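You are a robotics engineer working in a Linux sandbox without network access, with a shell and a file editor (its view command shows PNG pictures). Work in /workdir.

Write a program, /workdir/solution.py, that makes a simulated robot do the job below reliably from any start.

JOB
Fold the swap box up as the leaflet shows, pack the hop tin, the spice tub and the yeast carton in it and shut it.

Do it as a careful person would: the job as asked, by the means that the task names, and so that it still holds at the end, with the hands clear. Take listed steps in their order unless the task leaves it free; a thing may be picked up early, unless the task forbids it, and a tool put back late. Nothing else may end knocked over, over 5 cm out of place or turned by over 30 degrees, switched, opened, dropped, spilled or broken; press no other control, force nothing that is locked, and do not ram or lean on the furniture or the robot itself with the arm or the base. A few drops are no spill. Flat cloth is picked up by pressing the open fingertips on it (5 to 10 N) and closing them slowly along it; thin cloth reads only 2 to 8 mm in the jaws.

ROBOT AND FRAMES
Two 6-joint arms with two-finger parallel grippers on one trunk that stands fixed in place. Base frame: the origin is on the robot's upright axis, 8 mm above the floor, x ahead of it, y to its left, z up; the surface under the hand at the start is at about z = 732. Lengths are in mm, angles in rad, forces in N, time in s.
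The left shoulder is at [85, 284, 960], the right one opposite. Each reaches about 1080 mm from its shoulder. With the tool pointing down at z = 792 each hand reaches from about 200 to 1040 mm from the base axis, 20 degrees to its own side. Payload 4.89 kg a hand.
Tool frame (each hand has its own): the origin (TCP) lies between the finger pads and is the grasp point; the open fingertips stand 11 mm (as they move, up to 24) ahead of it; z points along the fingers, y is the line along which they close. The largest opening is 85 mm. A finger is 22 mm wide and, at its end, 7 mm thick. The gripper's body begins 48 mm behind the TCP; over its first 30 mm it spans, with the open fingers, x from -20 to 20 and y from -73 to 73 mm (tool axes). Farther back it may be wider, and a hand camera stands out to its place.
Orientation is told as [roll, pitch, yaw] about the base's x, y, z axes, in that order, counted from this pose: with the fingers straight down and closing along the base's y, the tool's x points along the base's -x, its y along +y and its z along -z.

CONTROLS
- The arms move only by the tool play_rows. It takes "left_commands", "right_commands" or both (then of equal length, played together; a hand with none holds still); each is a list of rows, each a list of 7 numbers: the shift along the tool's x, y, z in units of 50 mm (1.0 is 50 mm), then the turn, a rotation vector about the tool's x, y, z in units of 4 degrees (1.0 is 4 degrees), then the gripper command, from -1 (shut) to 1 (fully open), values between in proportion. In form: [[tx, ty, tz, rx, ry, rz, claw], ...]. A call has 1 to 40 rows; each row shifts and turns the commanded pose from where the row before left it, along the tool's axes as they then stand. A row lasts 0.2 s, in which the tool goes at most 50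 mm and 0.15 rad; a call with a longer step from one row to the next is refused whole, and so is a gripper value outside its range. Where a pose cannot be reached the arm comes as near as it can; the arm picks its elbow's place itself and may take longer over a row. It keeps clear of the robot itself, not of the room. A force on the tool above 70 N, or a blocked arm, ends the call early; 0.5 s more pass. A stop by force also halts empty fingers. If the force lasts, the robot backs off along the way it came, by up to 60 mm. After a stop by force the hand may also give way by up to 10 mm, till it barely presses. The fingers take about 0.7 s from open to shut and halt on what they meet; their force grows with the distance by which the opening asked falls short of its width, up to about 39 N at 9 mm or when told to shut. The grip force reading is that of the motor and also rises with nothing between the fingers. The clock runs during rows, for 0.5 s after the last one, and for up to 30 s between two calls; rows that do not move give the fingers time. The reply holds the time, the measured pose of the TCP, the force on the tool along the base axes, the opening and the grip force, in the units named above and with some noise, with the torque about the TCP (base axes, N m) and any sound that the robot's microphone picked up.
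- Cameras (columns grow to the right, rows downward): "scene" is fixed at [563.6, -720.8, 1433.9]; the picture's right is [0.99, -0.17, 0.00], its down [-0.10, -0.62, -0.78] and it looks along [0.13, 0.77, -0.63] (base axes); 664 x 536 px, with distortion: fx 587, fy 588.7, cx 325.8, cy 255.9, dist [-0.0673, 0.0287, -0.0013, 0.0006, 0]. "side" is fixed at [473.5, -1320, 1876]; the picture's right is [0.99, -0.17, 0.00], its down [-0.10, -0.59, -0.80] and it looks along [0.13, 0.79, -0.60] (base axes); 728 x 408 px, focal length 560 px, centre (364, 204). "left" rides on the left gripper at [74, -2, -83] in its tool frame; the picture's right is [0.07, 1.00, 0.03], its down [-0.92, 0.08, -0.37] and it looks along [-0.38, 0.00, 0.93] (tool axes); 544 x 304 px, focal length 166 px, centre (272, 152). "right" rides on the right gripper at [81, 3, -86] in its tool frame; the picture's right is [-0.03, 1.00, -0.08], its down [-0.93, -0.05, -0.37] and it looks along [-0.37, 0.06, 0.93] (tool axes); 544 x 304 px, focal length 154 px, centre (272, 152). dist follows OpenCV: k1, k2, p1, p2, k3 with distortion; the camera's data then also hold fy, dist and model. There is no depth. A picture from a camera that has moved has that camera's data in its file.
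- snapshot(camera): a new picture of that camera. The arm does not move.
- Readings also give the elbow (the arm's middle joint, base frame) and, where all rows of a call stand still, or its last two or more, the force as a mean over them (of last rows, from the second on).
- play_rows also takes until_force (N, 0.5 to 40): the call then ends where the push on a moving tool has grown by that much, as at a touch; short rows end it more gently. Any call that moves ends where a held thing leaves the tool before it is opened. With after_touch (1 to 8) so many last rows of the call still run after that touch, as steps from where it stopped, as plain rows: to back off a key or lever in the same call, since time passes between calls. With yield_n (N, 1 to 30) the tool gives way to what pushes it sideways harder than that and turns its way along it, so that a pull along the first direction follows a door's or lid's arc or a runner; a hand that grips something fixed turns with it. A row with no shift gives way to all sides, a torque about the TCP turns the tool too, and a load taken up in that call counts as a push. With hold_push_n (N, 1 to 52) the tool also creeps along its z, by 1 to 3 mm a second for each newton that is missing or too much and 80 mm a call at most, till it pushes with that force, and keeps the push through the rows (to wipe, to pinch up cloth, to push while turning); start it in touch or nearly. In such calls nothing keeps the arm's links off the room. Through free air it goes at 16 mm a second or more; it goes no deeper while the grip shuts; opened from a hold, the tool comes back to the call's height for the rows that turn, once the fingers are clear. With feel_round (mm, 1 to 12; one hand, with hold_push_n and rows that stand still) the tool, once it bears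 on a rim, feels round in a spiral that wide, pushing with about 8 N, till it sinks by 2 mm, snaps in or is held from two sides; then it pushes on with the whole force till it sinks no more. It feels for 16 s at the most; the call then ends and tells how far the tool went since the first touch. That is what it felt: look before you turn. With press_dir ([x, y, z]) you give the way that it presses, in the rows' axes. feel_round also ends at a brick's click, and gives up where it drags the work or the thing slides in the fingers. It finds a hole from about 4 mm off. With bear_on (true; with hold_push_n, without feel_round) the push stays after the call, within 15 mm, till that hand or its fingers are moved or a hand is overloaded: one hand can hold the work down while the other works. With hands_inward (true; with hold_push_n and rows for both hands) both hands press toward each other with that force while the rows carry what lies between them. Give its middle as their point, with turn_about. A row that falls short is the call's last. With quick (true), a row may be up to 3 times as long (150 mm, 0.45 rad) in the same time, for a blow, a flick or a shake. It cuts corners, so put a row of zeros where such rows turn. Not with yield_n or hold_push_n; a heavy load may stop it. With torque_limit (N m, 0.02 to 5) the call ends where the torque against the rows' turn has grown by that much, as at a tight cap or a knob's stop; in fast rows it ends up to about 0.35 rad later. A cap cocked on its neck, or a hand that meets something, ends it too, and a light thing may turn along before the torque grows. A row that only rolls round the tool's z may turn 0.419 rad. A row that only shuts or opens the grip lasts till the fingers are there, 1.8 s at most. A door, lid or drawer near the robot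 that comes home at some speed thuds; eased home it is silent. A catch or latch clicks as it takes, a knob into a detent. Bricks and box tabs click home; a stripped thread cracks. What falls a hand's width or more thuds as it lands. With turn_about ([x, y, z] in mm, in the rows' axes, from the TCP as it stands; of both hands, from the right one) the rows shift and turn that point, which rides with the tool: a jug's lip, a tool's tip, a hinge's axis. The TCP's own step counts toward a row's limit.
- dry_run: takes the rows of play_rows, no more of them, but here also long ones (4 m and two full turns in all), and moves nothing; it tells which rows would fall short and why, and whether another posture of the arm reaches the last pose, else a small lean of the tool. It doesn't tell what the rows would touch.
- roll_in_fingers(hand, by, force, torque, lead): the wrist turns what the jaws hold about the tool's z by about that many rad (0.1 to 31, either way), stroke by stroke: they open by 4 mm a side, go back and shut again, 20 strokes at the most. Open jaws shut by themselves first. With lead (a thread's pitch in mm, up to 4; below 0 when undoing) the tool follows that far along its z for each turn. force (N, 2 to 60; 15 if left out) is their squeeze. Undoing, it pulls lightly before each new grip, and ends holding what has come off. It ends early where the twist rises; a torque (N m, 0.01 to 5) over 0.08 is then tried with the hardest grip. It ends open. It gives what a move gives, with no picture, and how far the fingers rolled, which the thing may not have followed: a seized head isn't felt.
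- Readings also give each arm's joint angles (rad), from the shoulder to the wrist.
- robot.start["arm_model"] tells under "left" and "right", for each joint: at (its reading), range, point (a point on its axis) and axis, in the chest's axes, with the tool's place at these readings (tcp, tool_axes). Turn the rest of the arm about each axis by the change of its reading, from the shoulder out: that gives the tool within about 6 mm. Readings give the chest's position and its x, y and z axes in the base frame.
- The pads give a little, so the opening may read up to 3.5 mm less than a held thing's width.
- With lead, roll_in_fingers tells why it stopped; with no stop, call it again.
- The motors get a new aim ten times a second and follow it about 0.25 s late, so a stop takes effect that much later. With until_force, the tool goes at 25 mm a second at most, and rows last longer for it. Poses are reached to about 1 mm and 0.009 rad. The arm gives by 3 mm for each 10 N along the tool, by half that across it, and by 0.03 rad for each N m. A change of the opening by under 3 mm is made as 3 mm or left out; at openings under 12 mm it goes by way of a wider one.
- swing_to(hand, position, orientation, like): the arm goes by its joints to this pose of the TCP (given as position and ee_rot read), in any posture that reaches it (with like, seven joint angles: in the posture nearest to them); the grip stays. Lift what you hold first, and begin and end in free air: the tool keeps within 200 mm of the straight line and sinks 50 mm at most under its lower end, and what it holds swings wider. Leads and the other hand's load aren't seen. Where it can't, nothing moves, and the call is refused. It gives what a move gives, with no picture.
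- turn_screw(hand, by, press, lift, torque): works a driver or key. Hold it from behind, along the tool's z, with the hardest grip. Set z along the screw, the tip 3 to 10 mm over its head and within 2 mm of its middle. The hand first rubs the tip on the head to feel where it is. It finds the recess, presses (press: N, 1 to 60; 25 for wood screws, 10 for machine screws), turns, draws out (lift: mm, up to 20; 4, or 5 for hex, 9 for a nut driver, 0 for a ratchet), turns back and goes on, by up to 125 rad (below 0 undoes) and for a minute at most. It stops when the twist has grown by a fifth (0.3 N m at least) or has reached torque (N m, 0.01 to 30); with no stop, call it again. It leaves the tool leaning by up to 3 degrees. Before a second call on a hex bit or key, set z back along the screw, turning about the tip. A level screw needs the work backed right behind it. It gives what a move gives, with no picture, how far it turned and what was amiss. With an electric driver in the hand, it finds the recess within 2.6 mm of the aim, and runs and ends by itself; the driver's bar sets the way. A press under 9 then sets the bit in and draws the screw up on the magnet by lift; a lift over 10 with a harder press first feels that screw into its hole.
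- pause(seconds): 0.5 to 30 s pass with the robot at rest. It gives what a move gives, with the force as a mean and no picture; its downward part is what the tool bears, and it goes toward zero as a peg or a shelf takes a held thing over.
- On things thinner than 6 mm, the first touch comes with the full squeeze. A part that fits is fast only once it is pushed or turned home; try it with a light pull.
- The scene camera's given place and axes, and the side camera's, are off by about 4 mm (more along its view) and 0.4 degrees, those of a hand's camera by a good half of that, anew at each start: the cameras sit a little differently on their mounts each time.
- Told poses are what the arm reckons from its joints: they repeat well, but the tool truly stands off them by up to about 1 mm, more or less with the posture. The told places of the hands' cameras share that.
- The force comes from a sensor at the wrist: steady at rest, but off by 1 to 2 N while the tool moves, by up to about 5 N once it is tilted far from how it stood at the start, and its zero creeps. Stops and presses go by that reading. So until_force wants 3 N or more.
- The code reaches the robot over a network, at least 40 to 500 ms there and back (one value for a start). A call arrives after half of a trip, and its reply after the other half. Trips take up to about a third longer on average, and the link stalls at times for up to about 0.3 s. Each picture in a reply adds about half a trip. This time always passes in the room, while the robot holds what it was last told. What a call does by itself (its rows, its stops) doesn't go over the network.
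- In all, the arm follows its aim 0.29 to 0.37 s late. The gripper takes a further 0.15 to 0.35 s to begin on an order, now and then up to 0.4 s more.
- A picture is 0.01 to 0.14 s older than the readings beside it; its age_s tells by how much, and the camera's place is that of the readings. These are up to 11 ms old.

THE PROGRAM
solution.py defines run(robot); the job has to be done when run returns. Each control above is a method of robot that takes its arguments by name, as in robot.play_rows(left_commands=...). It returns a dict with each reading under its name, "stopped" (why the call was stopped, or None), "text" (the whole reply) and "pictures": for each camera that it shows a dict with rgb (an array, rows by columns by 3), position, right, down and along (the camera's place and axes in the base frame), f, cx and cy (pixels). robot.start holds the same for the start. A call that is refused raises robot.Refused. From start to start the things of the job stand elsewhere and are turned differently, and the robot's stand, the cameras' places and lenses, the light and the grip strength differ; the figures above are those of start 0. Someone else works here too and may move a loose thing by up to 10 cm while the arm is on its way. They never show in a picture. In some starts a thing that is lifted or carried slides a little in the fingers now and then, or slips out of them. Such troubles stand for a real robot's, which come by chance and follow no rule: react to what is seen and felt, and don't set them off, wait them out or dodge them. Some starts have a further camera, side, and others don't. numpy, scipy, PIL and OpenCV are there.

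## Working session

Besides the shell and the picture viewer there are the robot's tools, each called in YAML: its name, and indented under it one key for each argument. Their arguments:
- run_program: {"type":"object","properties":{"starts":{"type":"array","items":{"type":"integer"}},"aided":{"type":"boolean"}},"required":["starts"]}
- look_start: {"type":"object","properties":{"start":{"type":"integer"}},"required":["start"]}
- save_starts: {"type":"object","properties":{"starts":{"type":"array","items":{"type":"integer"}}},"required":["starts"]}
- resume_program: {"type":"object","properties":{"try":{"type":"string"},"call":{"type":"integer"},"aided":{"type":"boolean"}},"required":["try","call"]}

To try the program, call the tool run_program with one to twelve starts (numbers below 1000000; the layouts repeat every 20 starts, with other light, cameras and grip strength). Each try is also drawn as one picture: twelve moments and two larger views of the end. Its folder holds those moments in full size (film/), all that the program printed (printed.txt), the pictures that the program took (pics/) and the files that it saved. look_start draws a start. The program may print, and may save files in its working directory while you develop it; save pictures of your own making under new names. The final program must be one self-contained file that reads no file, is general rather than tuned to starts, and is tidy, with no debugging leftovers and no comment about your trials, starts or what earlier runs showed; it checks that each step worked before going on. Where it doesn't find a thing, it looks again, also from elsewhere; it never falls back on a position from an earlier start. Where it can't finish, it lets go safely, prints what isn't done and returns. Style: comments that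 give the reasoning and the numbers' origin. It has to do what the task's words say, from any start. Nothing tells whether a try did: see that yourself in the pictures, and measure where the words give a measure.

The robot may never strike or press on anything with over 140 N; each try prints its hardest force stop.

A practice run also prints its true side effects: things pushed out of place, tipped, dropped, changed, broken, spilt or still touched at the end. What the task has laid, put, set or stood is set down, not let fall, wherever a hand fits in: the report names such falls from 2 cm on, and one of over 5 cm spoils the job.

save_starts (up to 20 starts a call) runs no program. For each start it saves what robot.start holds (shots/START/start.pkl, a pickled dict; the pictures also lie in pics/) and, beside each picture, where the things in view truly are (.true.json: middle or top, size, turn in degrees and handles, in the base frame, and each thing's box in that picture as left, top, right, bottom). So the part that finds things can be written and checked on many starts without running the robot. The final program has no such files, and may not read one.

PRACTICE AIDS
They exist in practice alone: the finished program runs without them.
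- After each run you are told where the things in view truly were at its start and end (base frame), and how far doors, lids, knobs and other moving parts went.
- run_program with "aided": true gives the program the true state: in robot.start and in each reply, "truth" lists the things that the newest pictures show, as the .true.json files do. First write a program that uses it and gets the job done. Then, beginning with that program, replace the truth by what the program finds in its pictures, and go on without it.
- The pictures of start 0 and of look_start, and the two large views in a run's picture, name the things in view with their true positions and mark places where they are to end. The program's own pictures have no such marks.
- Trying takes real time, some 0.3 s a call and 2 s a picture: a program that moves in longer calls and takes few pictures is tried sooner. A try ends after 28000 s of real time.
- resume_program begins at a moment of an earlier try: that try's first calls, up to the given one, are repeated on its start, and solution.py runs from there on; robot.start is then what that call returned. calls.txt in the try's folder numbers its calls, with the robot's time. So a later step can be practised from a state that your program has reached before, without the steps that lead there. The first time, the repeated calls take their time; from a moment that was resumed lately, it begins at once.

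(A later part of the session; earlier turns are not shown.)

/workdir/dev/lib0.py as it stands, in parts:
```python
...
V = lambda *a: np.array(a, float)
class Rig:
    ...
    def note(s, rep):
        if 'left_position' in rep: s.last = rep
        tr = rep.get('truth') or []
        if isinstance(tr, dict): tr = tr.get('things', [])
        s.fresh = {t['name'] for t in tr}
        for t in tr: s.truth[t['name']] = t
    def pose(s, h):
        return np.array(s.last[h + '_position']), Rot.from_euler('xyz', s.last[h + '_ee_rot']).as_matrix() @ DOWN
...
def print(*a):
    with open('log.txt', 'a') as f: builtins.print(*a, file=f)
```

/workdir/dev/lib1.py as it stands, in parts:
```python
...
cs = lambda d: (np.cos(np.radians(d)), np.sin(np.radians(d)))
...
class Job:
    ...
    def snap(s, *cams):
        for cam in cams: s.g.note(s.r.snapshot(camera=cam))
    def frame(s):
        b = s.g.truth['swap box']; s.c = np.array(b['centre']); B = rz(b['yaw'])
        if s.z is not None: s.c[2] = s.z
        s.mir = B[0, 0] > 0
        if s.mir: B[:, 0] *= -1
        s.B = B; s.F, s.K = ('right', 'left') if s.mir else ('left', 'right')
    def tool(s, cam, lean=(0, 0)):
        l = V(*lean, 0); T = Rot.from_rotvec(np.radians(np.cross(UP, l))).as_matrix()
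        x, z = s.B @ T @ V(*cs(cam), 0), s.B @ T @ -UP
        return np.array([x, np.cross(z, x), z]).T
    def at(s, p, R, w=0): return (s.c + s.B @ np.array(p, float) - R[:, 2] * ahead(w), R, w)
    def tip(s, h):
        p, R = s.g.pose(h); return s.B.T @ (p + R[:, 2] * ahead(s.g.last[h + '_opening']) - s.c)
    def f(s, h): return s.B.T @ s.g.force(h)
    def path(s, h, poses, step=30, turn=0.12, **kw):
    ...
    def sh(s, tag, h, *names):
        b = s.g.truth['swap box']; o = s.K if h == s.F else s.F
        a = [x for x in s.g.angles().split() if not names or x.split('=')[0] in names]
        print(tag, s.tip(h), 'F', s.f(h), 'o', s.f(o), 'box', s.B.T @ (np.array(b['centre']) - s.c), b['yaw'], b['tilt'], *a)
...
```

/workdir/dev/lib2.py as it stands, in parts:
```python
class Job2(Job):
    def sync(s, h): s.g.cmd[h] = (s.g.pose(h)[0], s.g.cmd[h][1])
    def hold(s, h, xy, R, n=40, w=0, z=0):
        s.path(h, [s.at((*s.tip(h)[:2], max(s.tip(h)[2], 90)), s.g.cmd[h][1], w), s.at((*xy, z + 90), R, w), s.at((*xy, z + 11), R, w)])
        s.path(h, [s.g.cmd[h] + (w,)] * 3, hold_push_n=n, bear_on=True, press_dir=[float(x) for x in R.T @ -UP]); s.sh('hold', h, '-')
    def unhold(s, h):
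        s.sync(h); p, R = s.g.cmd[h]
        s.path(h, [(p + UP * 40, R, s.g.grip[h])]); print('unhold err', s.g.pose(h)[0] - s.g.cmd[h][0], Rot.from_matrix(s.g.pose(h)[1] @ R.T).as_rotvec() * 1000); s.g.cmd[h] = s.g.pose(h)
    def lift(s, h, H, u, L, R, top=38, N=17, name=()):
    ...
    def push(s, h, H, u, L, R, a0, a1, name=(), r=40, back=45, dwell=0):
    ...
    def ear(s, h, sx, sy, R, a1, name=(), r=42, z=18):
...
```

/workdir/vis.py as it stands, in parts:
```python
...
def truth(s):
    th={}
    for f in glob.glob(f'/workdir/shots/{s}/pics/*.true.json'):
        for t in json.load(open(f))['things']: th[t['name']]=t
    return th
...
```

```bash
cd /workdir; d=$(ls -d runs/*|tail -1); echo $d; cat $d/log.txt
```

```text
runs/015_start3
hold [ 0.  14.8  7.2] F [ 8.2 -0.3 34.5] o [-0.3 -0.3  0.4] box [0.  0.  0.5] -160.0 0
edge [151.6  -9.3  -1.3] F [ 2.9 -0.3  4.3] o [ 8.2 -0.5 39.3] box [0.  0.  0.5] -160.0 0 rs=0
lift [109.6  -9.8  28.9] F [ 0.5 -0.3 -0.2] o [-0.6  1.2 38.8] box [-5.   0.8  0.5] -161.0 0 rs=0
off [158.3  -9.7  20.7] F [-0.1  0.  -0.5] o [-1.3  1.2 38.6] box [-5.   0.8  0.5] -161.0 0 rs=0
err [ 0.2 -0.2 -0.2]
push138 [ 68.1 -44.7  27.9] F [ 0.3 -0.2  0.1] o [-0.6  1.  39.2] box [0.  0.  0.5] -161.0 0 rfe=0 rs=1
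off [134.2 -45.3  80.2] F [ 0.1 -0.1 -0.4] o [-0.9  1.5 38.5] box [0.  0.  0.5] -161.0 0 rfe=0 rs=1
push138 [ 68.5 -44.6  27.6] F [ 0.5 -0.2  0.4] o [-0.8  1.1 38.9] box [0.  0.  0.5] -161.0 0 rfe=0 rs=1
dwell [ 68.5 -44.5  27.6] F [ 0.3 -0.3  0.2] o [-0.8  1.1 38.8] box [0.  0.  0.5] -161.0 0 rfe=0 rs=1
off [134.4 -44.5  80. ] F [ 0.5 -0.6 -0.5] o [-1.1  1.4 38.5] box [0.  0.  0.5] -161.0 0 rfe=0 rs=1
edge [-151.4   -9.8   -1.1] F [ 1.8 -1.3  4.2] o [-1.2  1.2 38.5] box [0.  0.  0.5] -161.0 0 ls=0 rs=1
lift [-138.3  -10.1   31. ] F [-12.   -0.8   3. ] o [ 3.1  2.6 40.8] box [1.3 0.6 0.5] -160.0 0 ls=37 rs=1
off [-153.6   -9.2   18.2] F [ 0.1 -0.3  0.2] o [ 2.7  2.6 40.9] box [1.3 0.6 0.5] -160.0 0 ls=14 rs=1
err [-4.4 -2.5 -2.7]
push143 [-68.2 -45.2  29.1] F [-3.6 -3.2  6.9] o [ 2.6  2.6 40.3] box [0.  0.  0.5] -160.0 0 lfe=-4 ls=137 rs=1
off [-134.7  -45.2   80.2] F [ 0.1 -0.  -0.6] o [ 2.3  2.5 40. ] box [0.  0.  0.5] -160.0 0 lfe=-1 ls=71 rs=1
ear140 [-47.6 -55.3  18.7] F [ 0.6 -1.4  0.5] o [ 1.3  2.9 40. ] box [0.  0.  0.5] -160.0 0 lfe=134 ls=72
off [ -63.9 -115.9   78.6] F [ 0.1 -0.4 -0.4] o [ 1.5  2.9 39.8] box [0.  0.  0.5] -160.0 0 lfe=72 ls=70
ear155 [ 55.1 -45.8  19.2] F [-0.4 -0.4 -0.2] o [ 1.   2.7 40.3] box [0.  0.  0.5] -160.0 0 rfe=0 rs=1
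off [  64.8 -116.2   79.2] F [-0.1  0.  -0.6] o [ 0.8  2.8 39.9] box [0.  0.  0.5] -160.0 0 rfe=0 rs=1
unhold err [ -3.6   0.9 -16.6] [-1.8 -0.6 -1.3]
hold [ -0.8 -14.8   7.7] F [ 5.4 -3.1 31.7] o [-0.3  0.   0.4] box [0.  0.  0.5] -160.0 0
ear140 [-47.5  56.6  17.9] F [-0.6  1.2  0. ] o [ 6.2 -3.5 41.1] box [0.  0.  0.5] -160.0 0 lbe=133 ls=73
off [-63.8 117.   77.8] F [-0.6  0.3  0. ] o [ 6.1 -3.6 40.9] box [0.  0.  0.5] -160.0 0 lbe=69 ls=71
ear165 [61.5 42.1 18. ] F [-0.8  0.1 -0.1] o [ 5.1 -3.2 41. ] box [0.  0.  0.5] -160.0 0 rbe=0 rs=1
off [ 63.7 117.4  77.8] F [-0.7 -0.2  0.1] o [ 5.4 -3.3 40.8] box [-0.9  0.3  0.5] -160.0 0 rbe=0 rs=1
unhold err [ -0.5  -0.4 -16.5] [-4.6 -2.5 -3.3]
hold [-1.2 15.6  5.5] F [ 8.3  0.4 31.7] o [-0.1 -0.1 -0.2] box [-0.9  0.3  0.5] -160.0 0
end [   2.2 -220.3  100.8] F [-0.1 -0.1 -0.2] o [ 8.3  0.4 31.7] box [-0.9  0.3  0.5] -160.0 0 bw=0 fw=0 iw=-0 lbe=69 lfe=72 llw=0? ls=71 l=-0 lf=0? rbe=0 rfe=0 rlw=0? rs=1 wt=-0
```

```bash
cd /workdir; cut -c1-200 runs/010_start3/log.txt | head -34; cut -c1-170 runs/011_start3/log.txt | sed -n 4,23p
```

```text
hold [-0.7 60.3  7.3] F [ 5.4  0.6 31.2] o [-0.4 -0.1  0.2] box [0.  0.  0.5] -160.0 0
right side [ 86.5 -55. ] narrow dz -1 pre 2.5 tilt 0 (u0.4 z-1.2 Fu6.9 Fz2.9 a0.0)(u-0.4 z3.5 Fu4.4 Fz-1.8 a5.0)(u-4.2 z14.1 Fu-0.3 Fz-0.4 a0.5)
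right side [ 86.5 -98. ] narrow dz -1 pre 2.5 tilt 0 (u-0.5 z-1.0 Fu5.9 Fz3.7 a0.4)(u-1.3 z3.4 Fu3.0 Fz-0.6 a2.7)(u-4.3 z14.2 Fu-0.0 Fz-0.6 a1.1)
front wall [  0.  -81.5] narrow dz -1 pre 2.5 tilt 0 (u1.1 z-1.1 Fu12.4 Fz1.8 a-0.0)(u0.4 z4.3 Fu8.0 Fz-0.3 a2.1)(u-0.6 z14.2 Fu7.4 Fz-0.6 a4.6)
right side [ 86.5 -55. ] narrow dz 1 pre 2.5 tilt 0 (u0.1 z1.9 Fu6.6 Fz0.2 a1.1)(u-2.8 z7.3 Fu0.3 Fz-0.2 a1.2)(u-4.7 z17.6 Fu0.2 Fz-0.7 a1.2)
right side [ 86.5 -98. ] narrow dz 1 pre 2.5 tilt 0 (u-0.3 z1.8 Fu6.9 Fz0.5 a1.1)(u-2.2 z7.5 Fu0.6 Fz0.2 a1.1)(u-5.3 z17.9 Fu-0.1 Fz-0.1 a1.1)
front wall [  0.  -81.5] narrow dz 1 pre 2.5 tilt 0 (u1.4 z1.4 Fu11.9 Fz0.6 a-0.0)(u0.5 z6.9 Fu10.2 Fz0.2 a1.4)(u-1.0 z17.4 Fu9.0 Fz0.6 a4.3)
right side [ 86.5 -55. ] outer dz -1 pre 2.5 tilt 0 (u-0.6 z-0.3 Fu5.7 Fz0.3 a1.0)(u-1.4 z4.6 Fu4.6 Fz-1.6 a6.4)(u-5.0 z16.3 Fu0.4 Fz0.0 a0.0)
right side [ 86.5 -98. ] outer dz -1 pre 2.5 tilt 0 (u-0.2 z-0.1 Fu7.7 Fz1.3 a0.0)(u-1.1 z5.3 Fu5.3 Fz-1.2 a5.3)(u-3.8 z15.5 Fu4.0 Fz-1.3 a8.3)
front wall [  0.  -81.5] outer dz -1 pre 2.5 tilt 0 (u-2.3 z1.8 Fu1.9 Fz2.6 a0.0)(u-2.7 z6.8 Fu0.4 Fz0.0 a0.0)(u-3.5 z16.9 Fu0.2 Fz-0.4 a0.0)
right side [ 86.5 -55. ] outer dz 1 pre 2.5 tilt 0 (u-3.5 z3.7 Fu0.8 Fz0.0 a0.1)(u-3.7 z9.2 Fu0.2 Fz-0.5 a0.1)(u-5.6 z19.7 Fu0.3 Fz0.0 a0.1)
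right side [ 86.5 -98. ] outer dz 1 pre 2.5 tilt 0 (u-3.1 z3.8 Fu0.6 Fz0.0 a0.1)(u-3.1 z9.4 Fu0.2 Fz-0.4 a0.1)(u-5.5 z18.9 Fu-0.0 Fz-0.3 a0.1)
front wall [  0.  -81.5] outer dz 1 pre 2.5 tilt 0 (u-2.7 z3.3 Fu0.3 Fz-0.1 a0.0)(u-2.7 z9.1 Fu0.4 Fz0.0 a0.0)(u-4.3 z19.0 Fu0.6 Fz-0.3 a0.0)
right side [ 86.5 -55. ] corner dz -1 pre 2.5 tilt 0 (u-3.0 z1.6 Fu0.4 Fz1.8 a-0.0)(u-3.4 z7.0 Fu-0.0 Fz-0.4 a0.0)(u-5.1 z17.6 Fu0.1 Fz-0.1 a0.0)
right side [ 86.5 -98. ] corner dz -1 pre 2.5 tilt 0 (u-2.3 z1.7 Fu0.6 Fz1.1 a-0.0)(u-2.5 z7.3 Fu0.2 Fz-0.3 a0.0)(u-5.6 z16.9 Fu-0.4 Fz0.2 a0.0)
front wall [  0.  -81.5] corner dz -1 pre 2.5 tilt 0 (u-1.5 z1.9 Fu1.5 Fz1.6 a0.0)(u-1.6 z7.4 Fu0.2 Fz0.3 a0.0)(u-3.6 z17.5 Fu0.2 Fz-0.1 a0.0)
right side [ 86.5 -55. ] corner dz 1 pre 2.5 tilt 0 (u-2.3 z3.2 Fu0.4 Fz0.1 a0.0)(u-2.7 z9.5 Fu-0.3 Fz-0.1 a0.0)(u-5.1 z19.7 Fu0.2 Fz-0.3 a0.0)
right side [ 86.5 -98. ] corner dz 1 pre 2.5 tilt 0 (u-2.2 z3.7 Fu0.0 Fz0.4 a0.0)(u-2.6 z9.0 Fu-0.1 Fz-0.3 a0.0)(u-5.1 z19.5 Fu-0.0 Fz-0.3 a0.0)
front wall [  0.  -81.5] corner dz 1 pre 2.5 tilt 0 (u-1.4 z3.7 Fu0.7 Fz0.0 a0.0)(u-1.2 z9.3 Fu0.7 Fz-0.1 a0.0)(u-2.3 z19.8 Fu0.7 Fz-0.6 a0.0)
right side [ 86.5 -55. ] narrow dz -1 pre 2.5 tilt 5 (u-3.0 z3.2 Fu0.1 Fz0.0 a0.0)(u-3.4 z8.8 Fu-0.5 Fz-0.1 a0.0)(u-4.6 z18.3 Fu-0.0 Fz-0.1 a0.0)
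right side [ 86.5 -98. ] narrow dz -1 pre 2.5 tilt 5 (u-2.7 z2.7 Fu0.3 Fz0.6 a0.0)(u-3.1 z8.5 Fu-0.4 Fz-0.4 a0.0)(u-5.3 z18.6 Fu-0.3 Fz-0.1 a0.0)
hold [ -0.7 148.9   7.7] F [ 4.9 -4.8 23.8] o [-0.6  0.7  0.2] box [ 0.9 -0.3  0.5] -161.0 0
right lid wing [ 82. 235.] narrow dz -1 pre 2.5 tilt 0 (u0.7 z-1.4 Fu10.8 Fz4.5 a0.1)(u-0.1 z2.0 Fu7.5 Fz-1.1 a4.5)(u-6.4 z13.5 Fu0.6 Fz0.2 a0.2)
lid flap [  0.  287.7] narrow dz -1 pre 2.5 tilt 0 (u-0.3 z-1.2 Fu5.1 Fz0.3 a0.3)(u-0.2 z3.7 Fu6.3 Fz-0.8 a3.3)(u-1.1 z14.8 Fu9.7 Fz0.2 a5.8)
right lid wing [ 82. 235.] narrow dz 1 pre 2.5 tilt 0 (u-0.7 z0.6 Fu7.8 Fz1.1 a0.2)(u-3.5 z7.3 Fu-0.8 Fz0.5 a0.4)(u-5.9 z16.6 Fu-0.5 Fz0.0 a0.4)
lid flap [  0.  287.7] narrow dz 1 pre 2.5 tilt 0 (u-0.1 z1.4 Fu6.0 Fz0.7 a0.5)(u-3.4 z6.7 Fu0.4 Fz-0.1 a0.5)(u-5.8 z16.9 Fu0.6 Fz0.1 a0.5)
right lid wing [ 82. 235.] outer dz -1 pre 2.5 tilt 0 (u-0.6 z-0.8 Fu4.2 Fz0.6 a0.3)(u-1.2 z3.9 Fu4.3 Fz-1.5 a6.0)(u-6.3 z14.9 Fu-0.1 Fz1.0 a0.1)
lid flap [  0.  287.7] outer dz -1 pre 2.5 tilt 0 (u-1.5 z1.2 Fu2.9 Fz3.3 a-0.0)(u-2.8 z5.6 Fu0.5 Fz0.6 a-0.0)(u-5.4 z16.1 Fu0.1 Fz0.1 a-0.0)
right lid wing [ 82. 235.] outer dz 1 pre 2.5 tilt 0 (u-3.3 z2.5 Fu-0.3 Fz0.3 a0.1)(u-3.7 z8.2 Fu-0.7 Fz0.5 a0.1)(u-6.1 z18.5 Fu-0.9 Fz-0.1 a0.1)
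lid flap [  0.  287.7] outer dz 1 pre 2.5 tilt 0 (u-3.3 z2.4 Fu0.0 Fz0.7 a-0.0)(u-2.7 z8.5 Fu0.1 Fz0.4 a-0.0)(u-5.4 z18.5 Fu0.4 Fz-0.1 a-0.0)
[ 0.7 -0.1 -0.3]
right side [ 86.5 -55. ] N 10 e [0.4 0.3 0.1] [ 2.9 -2.1  1.9]
   (u-0.5 z-0.1 Fu6.3 Fz-0.5 a0.9 p2.5)(u-1.6 z3.2 Fu5.5 Fz-1.5 a4.5 p3.6)(u-5.8 z10.0 Fu0.3 Fz-0.4 a0.0 p4.9) e [ 0.4 -0.4  0.2] [ 2.9 -2.1  1.9] hold [ 1.9 -1.1 41.4]
front wall [  0.  -81.5] N 7.0 e [-0.2 -0.4  0.8] [ 0.5  4.4 -0.3]
   (u2.0 z-0.6 Fu10.9 Fz0.7 a0.2 p2.5)(u1.7 z3.4 Fu8.2 Fz-0.1 a2.0 p1.5)(u0.8 z9.3 Fu7.8 Fz0.0 a3.4 p1.2)(u-1.4 z22.4 Fu6.7 Fz-0.4 a7.0 p1.0) e [-0.   0.2 -0.3] [-1.9 -0.
left side [-86.5 -55. ] N 10 e [-0.   0.4 -0.1] [ 0.   0.  -1.1]
   (u-0.5 z0.2 Fu4.3 Fz-0.3 a1.4 p2.5)(u-1.6 z4.1 Fu6.6 Fz-1.7 a5.6 p4.1)(u-6.4 z10.2 Fu0.6 Fz-0.3 a0.0 p5.2) e [ 0.1  0.  -0.5] [-1.9 -0.7 -2.1] hold [ 1.8  1.4 40.8]
right side [ 86.5 -55. ] N 13 e [-0.3 -0.8 -0.6] [-1.2 -2.6 -2.1]
   (u-0.0 z-0.5 Fu8.2 Fz-0.4 a0.4 p2.5)(u-1.3 z2.6 Fu8.2 Fz-1.4 a4.0 p3.9)(u-3.0 z8.1 Fu10.3 Fz-1.2 a10.0 p5.3)(u-10.2 z16.3 Fu0.5 Fz0.0 a0.0 p6.2) e [ 0.8  0.5 -0.6] [-1
front wall [  0.  -81.5] N 9.1 e [-0.   0.4 -0. ] [-0.9 -3.5  1.7]
   (u1.8 z-0.9 Fu11.3 Fz0.2 a0.1 p2.5)(u1.3 z3.0 Fu10.8 Fz-0.3 a1.9 p1.9)(u0.6 z9.7 Fu8.6 Fz-0.1 a3.5 p1.4)(u-2.0 z22.1 Fu8.5 Fz0.8 a5.9 p1.6) e [-0.4 -0.6 -0.9] [-3.1 -3
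left side [-86.5 -55. ] N 13 e [-0.1  0.3 -0.1] [ 0.   0.  -3.6]
   (u-1.2 z0.5 Fu4.4 Fz0.1 a1.5 p2.5)(u-2.4 z4.2 Fu6.7 Fz-1.4 a5.5 p5.0)(u-4.3 z9.7 Fu10.1 Fz-2.0 a11.6 p6.8)(u-11.1 z18.0 Fu-0.2 Fz0.0 a0.0 p7.9) e [ 0.2 -0.   0.3] [0. 
right side [ 86.5 -55. ] N 16 e [ 0.5 -0.8 -0.6] [ 0.   0.  -4.1]
   (u0.1 z-0.7 Fu7.3 Fz-0.1 a0.4 p2.5)(u-1.9 z3.2 Fu8.2 Fz-1.2 a4.5 p5.0)(u-3.9 z8.2 Fu10.8 Fz-1.9 a10.0 p7.3)(u-12.8 z17.2 Fu0.6 Fz0.0 a0.0 p9.0) e [1.1 0.2 0.5] [-1.2 -
front wall [  0.  -81.5] N 11.2 e [-0.4  0.6  0.6] [-0.9 -3.5  3.2]
   (u1.9 z-0.6 Fu12.6 Fz0.1 a0.3 p2.5)(u1.4 z3.5 Fu12.8 Fz-0.2 a2.0 p2.1)(u0.8 z9.6 Fu8.5 Fz0.1 a3.6 p1.6)(u-2.5 z23.1 Fu8.9 Fz0.7 a5.6 p2.4) e [-0.1 -0.7 -0.2] [-1.2 -2.
left side [-86.5 -55. ] N 16 e [ 0.7  0.2 -0.3] [ 1.9  0.6 -1.6]
   (u-0.9 z0.3 Fu5.1 Fz-0.2 a1.6 p2.5)(u-2.1 z4.8 Fu8.1 Fz-1.9 a6.3 p5.0)(u-4.3 z9.7 Fu11.4 Fz-1.7 a11.8 p7.3)(u-13.0 z17.9 Fu0.4 Fz-0.1 a0.1 p8.8) e [-0.1 -0.2  0.6] [ 1
{'stopped': None, 'text': 'every row is in reach', 'every row is in reach': '', 'pictures': {}}
```

```bash
cd /workdir
python3 - <<'EOF'
s=open('dev/lib2.py').read()
s=s.replace("    def unhold(s, h):","""    def brace(s, h, want):
        s.sync(h)
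        for k in range(2):
            e = s.f(h) - V(*want, 0); e[2] = 0
            if np.linalg.norm(e) < 2: break
            s.path(h, [(s.g.cmd[h][0] + s.B @ e / 2.0, s.g.cmd[h][1], s.g.grip[h])]); s.sh('brace', h, '-')
    def unhold(s, h):""")
open('dev/lib2.py','w').write(s)
EOF
cat > dev/e12.py <<'EOF'
def run(robot):
    j = Job2(robot, z=750.5); g = j.g; F, K = j.F, j.K
    def err(t, h): print(t, 'e', g.pose(h)[0] - g.cmd[h][0], Rot.from_matrix(g.pose(h)[1] @ g.cmd[h][1].T).as_rotvec() * 1000)
    R = j.tool(0)
    j.path(F, [j.at((150, -150, 150), R)]); err('a', F); j.sync(F)
    j.path(F, [j.at((150, -150, 142), R)], step=0.2); err('tiny', F)
    j.path(F, [j.at((0, -250, 100), j.tool(-90))]); err('rot', F)
    j.path(F, [j.at((150, -150, 150), R)]); err('back', F)
    j.path(F, [j.at((0, -250, 100), j.tool(-90)), j.at((150, -150, 150), R)]); err('both', F)
    j.hold(K, (0, 15), j.tool(-90, (0, 35)), n=50)
    j.brace(K, (-5, 0)); j.frame()
    j.lift(F, (86.5, -10), (1, 0), 53, R, N=16, name=['rs']); j.frame()
    j.push(F, (86.5, -45), (1, 0), 53, R, 0, 143, ['rs', 'rfe'])
    j.push(F, (86.5, -45), (1, 0), 53, R, 45, 143, ['rs', 'rfe'], dwell=15)
    j.path(F, [j.at((0, -120, 90), R)])
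    j.brace(K, (5, 0)); j.frame()
    j.lift(F, (-86.5, -10), (-1, 0), 53, R, N=16, name=['ls', 'rs']); j.frame()
    j.push(F, (-86.5, -45), (-1, 0), 53, R, 0, 143, ['ls', 'rs', 'lfe'])
    j.ear(F, -1, -1, R, 140, ['ls', 'lfe'])
    j.ear(F, 1, -1, R, 155, ['rs', 'rfe'])
    j.path(F, [j.at((0, -150, 100), R)]); j.snap(K)
    j.brace(K, (0, 0))
    j.unhold(K)
    j.path(K, [j.at((0, 60, 100), j.tool(-90, (0, 35))), j.at((0, 200, 100), R)])
    j.hold(F, (0, -15), j.tool(90, (0, -35)), n=20); j.frame(); j.snap(F)
    j.ear(K, -1, 1, R, 140, ['ls', 'lbe'])
    j.ear(K, 1, 1, R, 165, ['rs', 'rbe'])
    j.path(K, [j.at((0, 200, 100), R)]); j.snap(F)
    j.unhold(F)
    j.path(F, [j.at((0, -60, 100), j.tool(90, (0, -35))), j.at((0, -220, 100), j.tool(90))])
    j.hold(K, (0, 15), j.tool(-90, (0, 25))); j.snap(K, 'scene'); j.sh('end', F)
EOF
cat dev/lib0.py dev/lib1.py dev/lib2.py dev/e12.py > solution.py
```

```text
(no output)
```

run_program:
  starts: [3]
  aided: true

```text
start 3: the program ran to its end; ended at 182 s after 56 calls; force stops 0; side effects: hb swap box is still touched; picture: runs/016_start3/film.png
truly, at the start (base frame, mm): swap box middle [568.0, 27.0, 751.0], turned -160.0 degrees; hop tin middle [487.0, 363.0, 760.0], turned 44.0 degrees; swap box inside top [568.0, 25.0, 753.0], turned -160.0 degrees; spice tub middle [503.0, -379.0, 760.0], turned 165.0 degrees; yeast carton middle [632.0, 408.0, 760.0], turned -14.0 degrees; marmalade jar middle [679.0, 524.0, 804.0], turned -156.0 degrees; swap box back wall middle [605.0, -75.0, 751.0], turned to -0.0 degrees (shut 90.0, open 0.0); swap box lid middle [641.0, -171.0, 751.0], turned to 0.0 degrees (shut 90.0, open 0.0); swap box right lid wing middle [546.0, -210.0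, 751.0], turned to 0.0 degrees (shut 90.0, open 0.0); swap box right back ear middle [499.0, -113.0, 751.0], turned to 0.0 degrees (shut 90.0, open 0.0); swap box left lid wing middle [738.0, -139.0, 751.0], turned to 0.0 degrees (shut 90.0, open 0.0); swap box left back ear middle [711.0, -35.0, 751.0], turned to 0.0 degrees (shut 90.0, open 0.0); swap box lid flap middle [675.0, -263.0, 751.0], turned to 0.0 degrees (shut 90.0, open 0.0); swap box right side middle [462.0, -12.0, 751.0], turned to -0.0 degrees (shut 90.0, open 0.0); swap box left side middle [674.0, 66.0, 751.0], turned to -0.0 degrees (shut 90.0, open 0.0); disc case middle [917.0, 465.0, 812.0], turned -127.0 degrees
truly, at the end (base frame, mm): swap box middle [567.0, 26.0, 751.0], turned -159.0 degrees; hop tin middle [487.0, 363.0, 760.0], turned 44.0 degrees; swap box inside top [568.0, 25.0, 753.0], turned -159.0 degrees; spice tub middle [503.0, -379.0, 760.0], turned 165.0 degrees; yeast carton middle [632.0, 408.0, 760.0], turned -14.0 degrees; swap box right back ear middle [536.0, -72.0, 783.0], turned to 83.2 degrees (shut 90.0, open 0.0); swap box back wall middle [605.0, -75.0, 751.0], turned to 0.0 degrees (shut 90.0, open 0.0); swap box left back ear middle [664.0, -33.0, 785.0], turned to 68.3 degrees (shut 90.0, open 0.0); swap box right side middle [481.0, -6.0, 777.0], turned to 77.8 degrees (shut 90.0, open 0.0); swap box left side middle [656.0, 60.0, 776.0], turned to 70.3 degrees (shut 90.0, open 0.0); swap box right front ear middle [478.0, 83.0, 783.0], turned to 78.0 degrees (shut 90.0, open 0.0); swap box left front ear middle [601.0, 134.0, 785.0], turned to 69.8 degrees (shut 90.0, open 0.0); swap box inner wall middle [508.0, 183.0, 751.0], turned to -0.0 degrees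 (shut 90.0, open 0.0); swap box front wall middle [529.0, 128.0, 751.0], turned to 0.0 degrees (shut 90.0, open 0.0); swap box wall top middle [519.0, 156.0, 751.0], turned to 0.0 degrees (shut 90.0, open 0.0); swap box lid middle [641.0, -171.0, 751.0], turned to -0.0 degrees (shut 90.0, open 0.0)
truly, parts that move: swap box back wall turns from 90 (shut) to 0 (open) degrees: -0 at the start, -0 to -0 on the way, 0 at the end; swap box lid turns from 90 (shut) to 0 (open) degrees: 0 at the start, 0 to 0 on the way, -0 at the end; swap box right lid wing turns from 90 (shut) to 0 (open) degrees: 0 at the start, 0 to 0 on the way, 0 at the end; swap box right back ear turns from 90 (shut) to 0 (open) degrees: 0 at the start, -10.5 to 159.2 on the way, 83.2 at the end; swap box left lid wing turns from 90 (shut) to 0 (open) degrees: 0 at the start, 0 to 0 on the way, 0 at the end; swap box left back ear turns from 90 (shut) to 0 (open) degrees: 0 at the start, -3.4 to 132 on the way, 68.3 at the end; swap box lid flap turns from 90 (shut) to 0 (open) degrees: 0 at the start, 0 to 0 on the way, 0 at the end; swap box right side turns from 90 (shut) to 0 (open) degrees: -0 at the start, -0 to 139.7 on the way, 77.8 at the end
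```

```bash
cd /workdir; d=$(ls -d runs/*|tail -1); echo $d; cat $d/log.txt
```

```text
runs/016_start3
a e [ 0.4 -0.5 -0.5] [-1.8 -3.8  3.9]
tiny e [ 0.6 -0.3  0.4] [-4.  -3.6  3.9]
rot e [0.9 0.3 0.7] [ 1.  -2.8 -1.3]
back e [ 0.6 -0.4  0.9] [-0.7  1.9  1.9]
both e [ 0.7 -0.1  0.4] [ 0.7 -1.9 -0.1]
hold [-0.3 14.7  7. ] F [ 8.5 -0.1 35.4] o [-0.2 -0.   0. ] box [0.  0.  0.5] -160.0 0
brace [-0.2 14.7  7. ] F [-8.2 -3.1 45.7] o [-0.   0.2 -0.2] box [0.  0.  0.5] -160.0 0
brace [-0.2 14.7  6.9] F [-3.5  1.3 47. ] o [-0.2 -0.2 -0.1] box [0.  0.  0.5] -160.0 0
edge [151.  -10.2  -1.2] F [ 1.4 -0.3  2. ] o [-3.7  1.2 47. ] box [0.  0.  0.5] -160.0 0 rs=0
lift [132.  -10.2  29.5] F [0.4 0.1 0. ] o [-3.9  1.  46.7] box [0.  0.  0.5] -160.0 0 rs=4
off [157.9 -10.2  20.8] F [-0.1 -0.3 -0.1] o [-3.9  1.3 46.8] box [0.  0.  0.5] -160.0 0 rs=4
err [ 0.5  0.4 -0.1]
push143 [ 68.5 -45.   27.2] F [ 6.5 -1.9  7. ] o [-4.9  0.9 46.4] box [0.  0.  0.5] -160.0 0 rfe=-7 rs=139
off [135.  -45.5  79.7] F [ 0.4 -0.4 -0.3] o [-4.5  1.2 46.7] box [0.  0.  0.5] -160.0 0 rfe=-1 rs=72
push143 [ 69.  -45.   27.2] F [ 7.  -0.4  6. ] o [-4.7  0.9 46.3] box [0.  0.  0.5] -160.0 0 rfe=-7 rs=139
dwell [ 68.6 -45.1  26.6] F [ 6.  -0.5  5.5] o [-4.9  1.1 46.3] box [0.  0.  0.5] -160.0 0 rfe=-11 rs=140
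off [135.5 -44.9  80.1] F [-0.4 -0.4 -0.2] o [-4.5  1.  46.2] box [0.  0.  0.5] -160.0 0 rfe=-1 rs=83
brace [-0.6 14.5  7. ] F [ 8.5 -0.4 49. ] o [ 0.1 -0.   0.2] box [0.  0.  0.5] -160.0 0
brace [-0.6 14.5  7. ] F [ 5.3 -0.  48.2] o [ 0.4 -0.1  0.2] box [0.  0.  0.5] -160.0 0
edge [-150.9  -10.1   -1.2] F [-2.  -1.1  3.1] o [ 4.8  0.3 48.5] box [0.  0.  0.5] -160.0 0 ls=0 rs=83
lift [-135.7  -10.    29. ] F [-0.  -0.4  0. ] o [ 4.9  0.1 48. ] box [0.  0.  0.5] -160.0 0 ls=7 rs=83
off [-158.5  -10.5   21.1] F [ 0.3 -0.1 -0.2] o [ 4.4  0.  48. ] box [0.  0.  0.5] -160.0 0 ls=7 rs=83
err [-0.2  0.5  0.2]
push143 [-69.  -44.6  28.3] F [-3.9 -1.8  6.6] o [ 4.3  0.  47.9] box [-0.9  0.3  0.5] -160.0 0 lfe=-3 ls=137 rs=83
off [-135.1  -44.6   80.1] F [ 0.2 -0.4 -0.4] o [ 4.1  0.2 48. ] box [-0.9  0.3  0.5] -160.0 0 lfe=-1 ls=71 rs=83
ear140 [-47.9 -55.3  17.6] F [ 0.4 -1.4  0.7] o [ 3.5  0.1 48.4] box [-0.9  0.3  0.5] -160.0 0 lfe=135 ls=72
off [ -64.4 -116.9   77.5] F [-0.2 -0.8  0. ] o [ 3.4  0.  47.7] box [-0.9  0.3  0.5] -160.0 0 lfe=70 ls=70
ear155 [ 54.5 -46.5  17.6] F [-0.9 -1.6  0. ] o [ 3.1  0.  48. ] box [-1.3 -0.6  0.5] -160.0 0 rfe=150 rs=80
off [  64.3 -116.7   77.6] F [-0.  -0.3 -0.3] o [ 2.8 -0.2 47.8] box [-1.3 -0.6  0.5] -160.0 0 rfe=78 rs=80
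brace [-1.4 14.6  7.1] F [-1.6 -0.5 46.6] o [-0.1 -0.3 -0.3] box [-1.3 -0.6  0.5] -160.0 0
unhold err [ -5.6  -0.8 -19.8] [-1.8 -0.6 -0.3]
hold [ -1.5 -14.8   7.8] F [ 3.9 -2.7 22.3] o [-0.3  0.3 -0.1] box [1.3 0.6 0.5] -160.0 0
ear140 [-47.4  56.9  18.7] F [-0.5  0.8  0.5] o [ 3.7 -2.5 20. ] box [0.  0.  0.5] -159.0 0 lbe=132 ls=73
off [-64.4 116.8  78.5] F [-0.2  0.3 -0.2] o [ 3.4 -2.7 20. ] box [0.  0.  0.5] -159.0 0 lbe=68 ls=70
ear165 [60.8 41.9 18.4] F [-0.9  1.1  0.5] o [ 3.1 -2.2 20. ] box [0.  0.  0.5] -159.0 0 rbe=159 rs=79
off [ 64.2 117.1  79. ] F [-0.5  0.4 -0.1] o [ 3.  -1.6 20.3] box [0.  0.  0.5] -159.0 0 rbe=83 rs=78
unhold err [-0.5 -0.5 -7. ] [-4.3 -3.3 -2.7]
hold [-1.3 15.5  5.5] F [ 4.9 -0.7 28.2] o [-0.1  0.   0.1] box [0.  0.  0.5] -159.0 0
end [   2.  -220.3  101.4] F [-0.1  0.   0.1] o [ 4.9 -0.7 28.2] box [0.  0.  0.5] -159.0 0 bw=0 fw=0 iw=-0 lbe=68 lfe=70 llw=0? ls=70 l=-0 lf=0? rbe=83 rfe=78 rlw=0? rs=78 wt=0
```

```bash
cd /workdir
cat > dev/e13.py <<'EOF'
def run(robot):
    j = Job2(robot, z=750.5) if 'left_position' in robot.start else None
    g = j.g; F, K = j.F, j.K
    j.snap(K); j.frame()
    j.unhold(K)
    j.path(F, [j.at((0, -220, 100), j.tool(0))])
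    j.path(K, [j.at((0, 40, 110), j.tool(0, (0, 38)))])
    j.hold(K, (0, 55), j.tool(0, (0, 38)), n=35); j.brace(K, (0, 0)); j.frame()
    N = ('fw', 'wt', 'iw', 'lfe', 'rfe', 'ls', 'rs')
    def sh(t): j.snap(F); j.sh(t, F, *N)
    R = j.tool(0); z0 = -1.7; L = 110
    P = lambda d, z: j.at((0, -81.5 - d - 5.7, z), R)
    j.path(F, [P(L + 5, 60), P(L + 5, 4)]); j.sync(F)
    j.path(F, [P(L + 5, z0), P(L - 2.5, z0)] + [P((L - 2.5 - a / 20) * cs(a)[0], z0 + (L - 2.5 - a / 20) * cs(a)[1]) for a in range(2, 16, 2)], step=4); sh('lift')
    j.path(F, [P((L - 2.5 - a / 20) * cs(a)[0], z0 + (L - 2.5 - a / 20) * cs(a)[1]) for a in range(16, 40, 3)], step=8); sh('lift')
    j.path(F, [P(L + 12, 40), P(L + 12, 0)]); sh('off')
    def Q(y, z, lean, w, off=None):
        R = j.tool(0, (0, -lean)); c, n = cs(lean); off = w / 2 + 5.7 if off is None else off
        return j.at((0, y - off * c, z - off * n), R, w)
    j.path(F, [Q(-188, 1, 0, 0), Q(-180, 15, 0, 0), Q(-160, 35, 20, 0), Q(-130, 40, 30, 0)], step=6); sh('push')
    j.path(F, [Q(-83, 42, 30, 0)], step=6); sh('up')
    g.note(robot.pause(seconds=10))
    j.path(F, [Q(-83, 82, 30, 0)], step=10)
    j.path(F, [Q(-83, 82, 30, w) for w in (15, 30, 45, 45)] + [Q(-70, 82, 25, 45), Q(-55, 76, 20, 45)], step=6); sh('over')
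    j.path(F, [Q(-43, 66, 20, 45), Q(-39, 55, 15, 45)], step=4); sh('flat')
    j.path(F, [Q(-35, 42, 5, 45), Q(-33, 27, 0, 45)], step=4); sh('down')
    j.path(F, [Q(-83.5 + w, 25, 0, w, w / 2) for w in np.arange(42, 20, -3.1)]); sh('in')
    j.path(F, [Q(-83.5 + w, 23, 0, w, w / 2) for w in (17, 13.5, 10, 10)] + [Q(-78, 23, 0, 5, 0)] * 3); sh('shut'); print(g.last[F + '_opening'], g.last[F + '_grip_force'])
    j.path(F, [Q(-78, 23, 0, 40, 0)] * 3 + [Q(-78, 110, 0, 40, 0)]); sh('end'); j.snap(K, 'scene')
EOF
cat dev/lib0.py dev/lib1.py dev/lib2.py dev/e13.py > solution.py; tail -4 runs/016_start3/calls.txt
```

```text
53 179.2 s play_rows
54 180.8 s play_rows
55 181.2 s snapshot
56 181.7 s snapshot
```

resume_program:
  try: "016_start3"
  call: 54
  aided: true

```text
start 3: the program ran to its end; ended at 249 s after 35 calls; force stops 0; side effects: hb swap box is still touched; picture: runs/017_start3/film.png
truly, at the start (base frame, mm): swap box middle [568.0, 27.0, 751.0], turned -160.0 degrees; hop tin middle [487.0, 363.0, 760.0], turned 44.0 degrees; swap box inside top [568.0, 25.0, 753.0], turned -160.0 degrees; spice tub middle [503.0, -379.0, 760.0], turned 165.0 degrees; yeast carton middle [632.0, 408.0, 760.0], turned -14.0 degrees; marmalade jar middle [679.0, 524.0, 804.0], turned -156.0 degrees; swap box back wall middle [605.0, -75.0, 751.0], turned to -0.0 degrees (shut 90.0, open 0.0); swap box lid middle [641.0, -171.0, 751.0], turned to 0.0 degrees (shut 90.0, open 0.0); swap box right lid wing middle [546.0, -210.0, 751.0], turned to 0.0 degrees (shut 90.0, open 0.0); swap box right back ear middle [499.0, -113.0, 751.0], turned to 0.0 degrees (shut 90.0, open 0.0); swap box left lid wing middle [738.0, -139.0, 751.0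], turned to 0.0 degrees (shut 90.0, open 0.0); swap box left back ear middle [711.0, -35.0, 751.0], turned to 0.0 degrees (shut 90.0, open 0.0); swap box lid flap middle [675.0, -263.0, 751.0], turned to 0.0 degrees (shut 90.0, open 0.0); swap box right side middle [462.0, -12.0, 751.0], turned to -0.0 degrees (shut 90.0, open 0.0); swap box left side middle [674.0, 66.0, 751.0], turned to -0.0 degrees (shut 90.0, open 0.0); disc case middle [917.0, 465.0, 812.0], turned -127.0 degrees
truly, at the end (base frame, mm): swap box middle [568.0, 26.0, 751.0], turned -159.0 degrees; hop tin middle [487.0, 363.0, 760.0], turned 44.0 degrees; swap box inside top [569.0, 24.0, 753.0], turned -159.0 degrees; spice tub middle [503.0, -379.0, 760.0], turned 165.0 degrees; yeast carton middle [632.0, 408.0, 760.0], turned -14.0 degrees; swap box back wall middle [606.0, -75.0, 751.0], turned to 0.1 degrees (shut 90.0, open 0.0); swap box right back ear middle [537.0, -73.0, 783.0], turned to 83.1 degrees (shut 90.0, open 0.0); swap box left back ear middle [665.0, -33.0, 785.0], turned to 68.2 degrees (shut 90.0, open 0.0); swap box right side middle [482.0, -7.0, 777.0], turned to 77.8 degrees (shut 90.0, open 0.0); swap box right front ear middle [478.0, 82.0, 783.0], turned to 77.9 degrees (shut 90.0, open 0.0); swap box left side middle [657.0, 60.0, 776.0], turned to 70.3 degrees (shut 90.0, open 0.0); swap box left front ear middle [602.0, 133.0, 785.0], turned to 69.7 degrees (shut 90.0, open 0.0); swap box front wall middle [530.0, 127.0, 751.0], turned to 0.2 degrees (shut 90.0, open 0.0); swap box lid middle [643.0, -172.0, 751.0], turned to -0.1 degrees (shut 90.0, open 0.0); swap box wall top middle [519.0, 155.0, 751.0], turned to 0.1 degrees (shut 90.0, open 0.0);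 swap box inner wall middle [509.0, 183.0, 751.0], turned to -0.5 degrees (shut 90.0, open 0.0)
truly, parts that move: swap box back wall turns from 90 (shut) to 0 (open) degrees: -0 at the start, -0 to 0.1 on the way, 0.1 at the end; swap box lid turns from 90 (shut) to 0 (open) degrees: 0 at the start, -0.1 to 0 on the way, -0.1 at the end; swap box right lid wing turns from 90 (shut) to 0 (open) degrees: 0 at the start, 0 to 0 on the way, 0 at the end; swap box right back ear turns from 90 (shut) to 0 (open) degrees: 0 at the start, -10.5 to 159.2 on the way, 83.1 at the end; swap box left lid wing turns from 90 (shut) to 0 (open) degrees: 0 at the start, 0 to 0 on the way, 0 at the end; swap box left back ear turns from 90 (shut) to 0 (open) degrees: 0 at the start, -3.4 to 132 on the way, 68.2 at the end; swap box lid flap turns from 90 (shut) to 0 (open) degrees: 0 at the start, 0 to 0 on the way, 0 at the end; swap box right side turns from 90 (shut) to 0 (open) degrees: -0 at the start, -0 to 139.7 on the way, 77.8 at the end
```

```bash
cd /workdir; d=$(ls -d runs/*|tail -1); echo $d; cat $d/log.txt; cat $d/printed.txt | tail -5
```

```text
runs/017_start3
unhold err [ -0.2   0.  -16.1] [-1.2  3.4  0.7]
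hold [ 0.3 55.1  3.3] F [ 4.5 -0.  23.4] o [-0.5 -0.1  0.3] box [0.  0.  0.5] -159.0 0
brace [ 0.3 55.1  3.4] F [ 1.1 -1.5 35.2] o [-0.8 -0.5  0.5] box [0.  0.  0.5] -159.0 0
lift [  -0.7 -193.7   23.5] F [ 0.2 -8.7  0.7] o [ 0.6  0.1 34.7] box [-0.9  0.4  0.5] -159.0 0 fw=4 iw=9 lfe=70 ls=70 rfe=78 rs=78 wt=9
lift [  -0.4 -171.5   61.5] F [ 0.2 -0.2 -0.2] o [ 0.8  0.7 34.8] box [-0.9  0.4  0.5] -159.0 0 fw=1 iw=-1 lfe=70 ls=70 rfe=78 rs=78 wt=-0
off [  -0.3 -209.3   -0.5] F [ 0.2 -0.4  0.1] o [ 0.9  0.7 35.3] box [-0.9  0.4  0.5] -159.0 0 fw=1 iw=-1 lfe=70 ls=70 rfe=78 rs=78 wt=-0
push [  -0.2 -134.8   37. ] F [ 0.2 -1.4  0.2] o [ 0.4  0.6 34.9] box [-0.9  0.4  0.5] -159.0 0 fw=0 iw=-0 lfe=70 ls=70 rfe=78 rs=78 wt=0
up [ -0.8 -87.2  38.9] F [ 0.5 -1.   0.2] o [ 0.4  0.8 34.9] box [-0.9  0.4  0.5] -159.0 0 fw=0 iw=-0 lfe=70 ls=70 rfe=78 rs=78 wt=0
over [ -0.3 -81.   66.4] F [ 0.3 -1.   0.6] o [ 0.1  0.9 35.1] box [-0.9  0.4  0.5] -159.0 0 fw=0 iw=-0 lfe=70 ls=70 rfe=78 rs=78 wt=0
flat [ -0.8 -65.6  47.9] F [ 0.3 -0.2  0.8] o [-0.2  0.6 34.6] box [-0.9  0.4  0.5] -159.0 0 fw=0 iw=-0 lfe=70 ls=70 rfe=78 rs=78 wt=0
down [ -0.8 -60.5  26.9] F [-0.1 -0.5  0.2] o [-0.1  1.1 34.5] box [-0.9  0.4  0.5] -159.0 0 fw=0 iw=-0 lfe=70 ls=70 rfe=78 rs=78 wt=0
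in [ -1.  -73.   24.5] F [0.1 0.1 0.1] o [-0.4  0.9 34.8] box [-0.9  0.4  0.5] -159.0 0 fw=0 iw=-0 lfe=70 ls=70 rfe=78 rs=78 wt=0
shut [ -0.9 -77.5  22.5] F [0.5 0.4 0.1] o [-0.1  0.8 34.8] box [-0.9  0.4  0.5] -159.0 0 fw=0 iw=-0 lfe=70 ls=70 rfe=78 rs=78 wt=0
4.8 0.1
end [  0.3 -77.2 109.6] F [ 0.3 -0.1  0. ] o [-0.1  0.8 34.7] box [-0.9  0.4  0.5] -159.0 0 fw=0 iw=-0 lfe=70 ls=70 rfe=78 rs=78 wt=0
```

```bash
cd /workdir; sed -n 1,14p runs/017_start3/calls.txt | tr '\n' ';'; echo; sed -n 54,68p runs/017_start3/calls.txt | tr '\n' ';'; ls runs; ls dev
```

```text
1 0.2 s snapshot;2 4.2 s play_rows;3 12.9 s play_rows;4 16.7 s play_rows;5 20.6 s play_rows;6 27.2 s play_rows;7 31.4 s play_rows;8 33.1 s play_rows;9 34.4 s play_rows;10 35.6 s play_rows;11 38.4 s play_rows;12 40.9 s play_rows;13 45.9 s play_rows;14 47.1 s play_rows;
54 180.8 s play_rows;55 181.2 s snapshot;56 181.7 s snapshot;57 183.3 s play_rows;58 187.0 s play_rows;59 190.9 s play_rows;60 192.9 s play_rows;61 194.6 s play_rows;62 195.8 s play_rows;63 197.7 s play_rows;64 200.9 s play_rows;65 201.3 s snapshot;66 204.1 s play_rows;67 204.4 s snapshot;68 206.5 s play_rows;002_start9
003_start9
004_start3
005_start3
006_start3
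007_start3
009_start3
010_start3
011_start3
012_start3
013_start3
014_start3
015_start3
016_start3
017_start3
e1.py
e10.py
e11.py
e12.py
e13.py
e2.py
e3.py
e4.py
e5.py
e6.py
e7.py
e8.py
e9.py
lib0.py
lib1.py
lib2.py
```

```bash
cd /workdir
cat > dev/e14.py <<'EOF'
def run(robot):
    j = Job2(robot, z=750.5); g = j.g; F, K = j.F, j.K
    j.snap(F); j.frame()
    L = 110
    def st(half):
        t = j.tip(F); f = j.f(F); a = [g.truth['swap box ' + n]['now'] for n in ('front wall', 'wall top', 'inner wall')]
        A = np.radians(np.cumsum(a)); e = np.array([np.cos(A), np.sin(A)]) @ V(53, 6.9, 49.6); d = V(-t[1] - 81.5 - half, t[2]) - e
        c, n = np.cos(A[2]), np.sin(A[2])
        return 'z%.1f a%.1f/%.1f/%.1f r%.1f t%.1f N%.1f T%.1f o%.1f' % (t[2], *a, d @ V(c, n), d @ V(-n, c), V(-f[1], f[2]) @ V(c, n), -V(-f[1], f[2]) @ V(-n, c), g.last[F + '_opening'])
    for cam, half, pre, z0 in ((0, 5.7, 2.5, -1.7), (-90, 11, 1.5, -1.7), (-90, 11, 2.5, -8)):
        R = j.tool(cam); print('cam', cam, pre, z0)
        P = lambda d, z: j.at((0, -81.5 - d - half, z), R)
        j.path(F, [P(L + 15, 30), P(L + 5, 4)]); j.sync(F); j.snap(F)
        j.path(F, [P(L + 5, -1.7), P(L, -1.7), P(L - pre, z0)], step=2); print(' ', st(half))
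        for a in range(4, 26, 2):
            j.path(F, [P((L - pre - a / 20) * cs(a)[0], -1.7 + (L - pre - a / 20) * cs(a)[1])], step=3); print(' ', st(half))
            if abs(j.f(F)[1]) < 1: break
EOF
cat dev/lib0.py dev/lib1.py dev/lib2.py dev/e14.py > solution.py
```

```text
(no output)
```

resume_program:
  try: "017_start3"
  call: 63
  aided: true

```text
start 3: the program ran to its end; ended at 264 s after 44 calls; force stops 0; side effects: hb swap box is still touched; hb swap box inner is still touched; picture: runs/018_start3/film.png
truly, at the start (base frame, mm): swap box middle [568.0, 27.0, 751.0], turned -160.0 degrees; hop tin middle [487.0, 363.0, 760.0], turned 44.0 degrees; swap box inside top [568.0, 25.0, 753.0], turned -160.0 degrees; spice tub middle [503.0, -379.0, 760.0], turned 165.0 degrees; yeast carton middle [632.0, 408.0, 760.0], turned -14.0 degrees; marmalade jar middle [679.0, 524.0, 804.0], turned -156.0 degrees; swap box back wall middle [605.0, -75.0, 751.0], turned to -0.0 degrees (shut 90.0, open 0.0); swap box lid middle [641.0, -171.0, 751.0], turned to 0.0 degrees (shut 90.0, open 0.0); swap box right lid wing middle [546.0, -210.0, 751.0], turned to 0.0 degrees (shut 90.0, open 0.0); swap box right back ear middle [499.0, -113.0, 751.0], turned to 0.0 degrees (shut 90.0, open 0.0); swap box left lid wing middle [738.0, -139.0, 751.0], turned to 0.0 degrees (shut 90.0, open 0.0); swap box left back ear middle [711.0, -35.0, 751.0], turned to 0.0 degrees (shut 90.0, open 0.0); swap box lid flap middle [675.0, -263.0, 751.0], turned to 0.0 degrees (shut 90.0, open 0.0); swap box right side middle [462.0, -12.0, 751.0], turned to -0.0 degrees (shut 90.0, open 0.0); swap box left side middle [674.0, 66.0, 751.0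], turned to -0.0 degrees (shut 90.0, open 0.0); disc case middle [917.0, 465.0, 812.0], turned -127.0 degrees
truly, at the end (base frame, mm): swap box middle [569.0, 24.0, 751.0], turned -159.0 degrees; hop tin middle [487.0, 363.0, 760.0], turned 44.0 degrees; swap box inside top [569.0, 22.0, 753.0], turned -159.0 degrees; spice tub middle [503.0, -379.0, 760.0], turned 165.0 degrees; yeast carton middle [632.0, 408.0, 760.0], turned -14.0 degrees; swap box back wall middle [607.0, -77.0, 751.0], turned to 0.0 degrees (shut 90.0, open 0.0); swap box inner wall middle [511.0, 174.0, 781.0], turned to 10.4 degrees (shut 90.0, open 0.0); swap box right back ear middle [538.0, -75.0, 783.0], turned to 83.1 degrees (shut 90.0, open 0.0); swap box left back ear middle [666.0, -34.0, 785.0], turned to 68.2 degrees (shut 90.0, open 0.0); swap box wall top middle [520.0, 152.0, 764.0], turned to 11.5 degrees (shut 90.0, open 0.0); swap box front wall middle [530.0, 125.0, 757.0], turned to 12.7 degrees (shut 90.0, open 0.0); swap box right side middle [483.0, -9.0, 777.0], turned to 77.8 degrees (shut 90.0, open 0.0); swap box left side middle [658.0, 58.0, 776.0], turned to 70.3 degrees (shut 90.0, open 0.0); swap box left front ear middle [602.0, 131.0, 785.0], turned to 69.7 degrees (shut 90.0, open 0.0); swap box right front ear middle [479.0, 80.0, 783.0], turned to 77.9 degrees (shut 90.0, open 0.0); swap box lid middle [644.0, -173.0, 751.0], turned to -0.0 degrees (shut 90.0, open 0.0)
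truly, parts that move: swap box back wall turns from 90 (shut) to 0 (open) degrees: -0 at the start, -0 to -0 on the way, 0 at the end; swap box lid turns from 90 (shut) to 0 (open) degrees: 0 at the start, -0.1 to 0 on the way, -0 at the end; swap box right lid wing turns from 90 (shut) to 0 (open) degrees: 0 at the start, 0 to 0 on the way, 0 at the end; swap box right back ear turns from 90 (shut) to 0 (open) degrees: 0 at the start, 0 to 83.2 on the way, 83.1 at the end; swap box left lid wing turns from 90 (shut) to 0 (open) degrees: 0 at the start, 0 to 0 on the way, 0 at the end; swap box left back ear turns from 90 (shut) to 0 (open) degrees: 0 at the start, 0 to 68.3 on the way, 68.2 at the end; swap box lid flap turns from 90 (shut) to 0 (open) degrees: 0 at the start, 0 to 0 on the way, 0 at the end; swap box right side turns from 90 (shut) to 0 (open) degrees: -0 at the start, -0 to 77.8 on the way, 77.8 at the end
```

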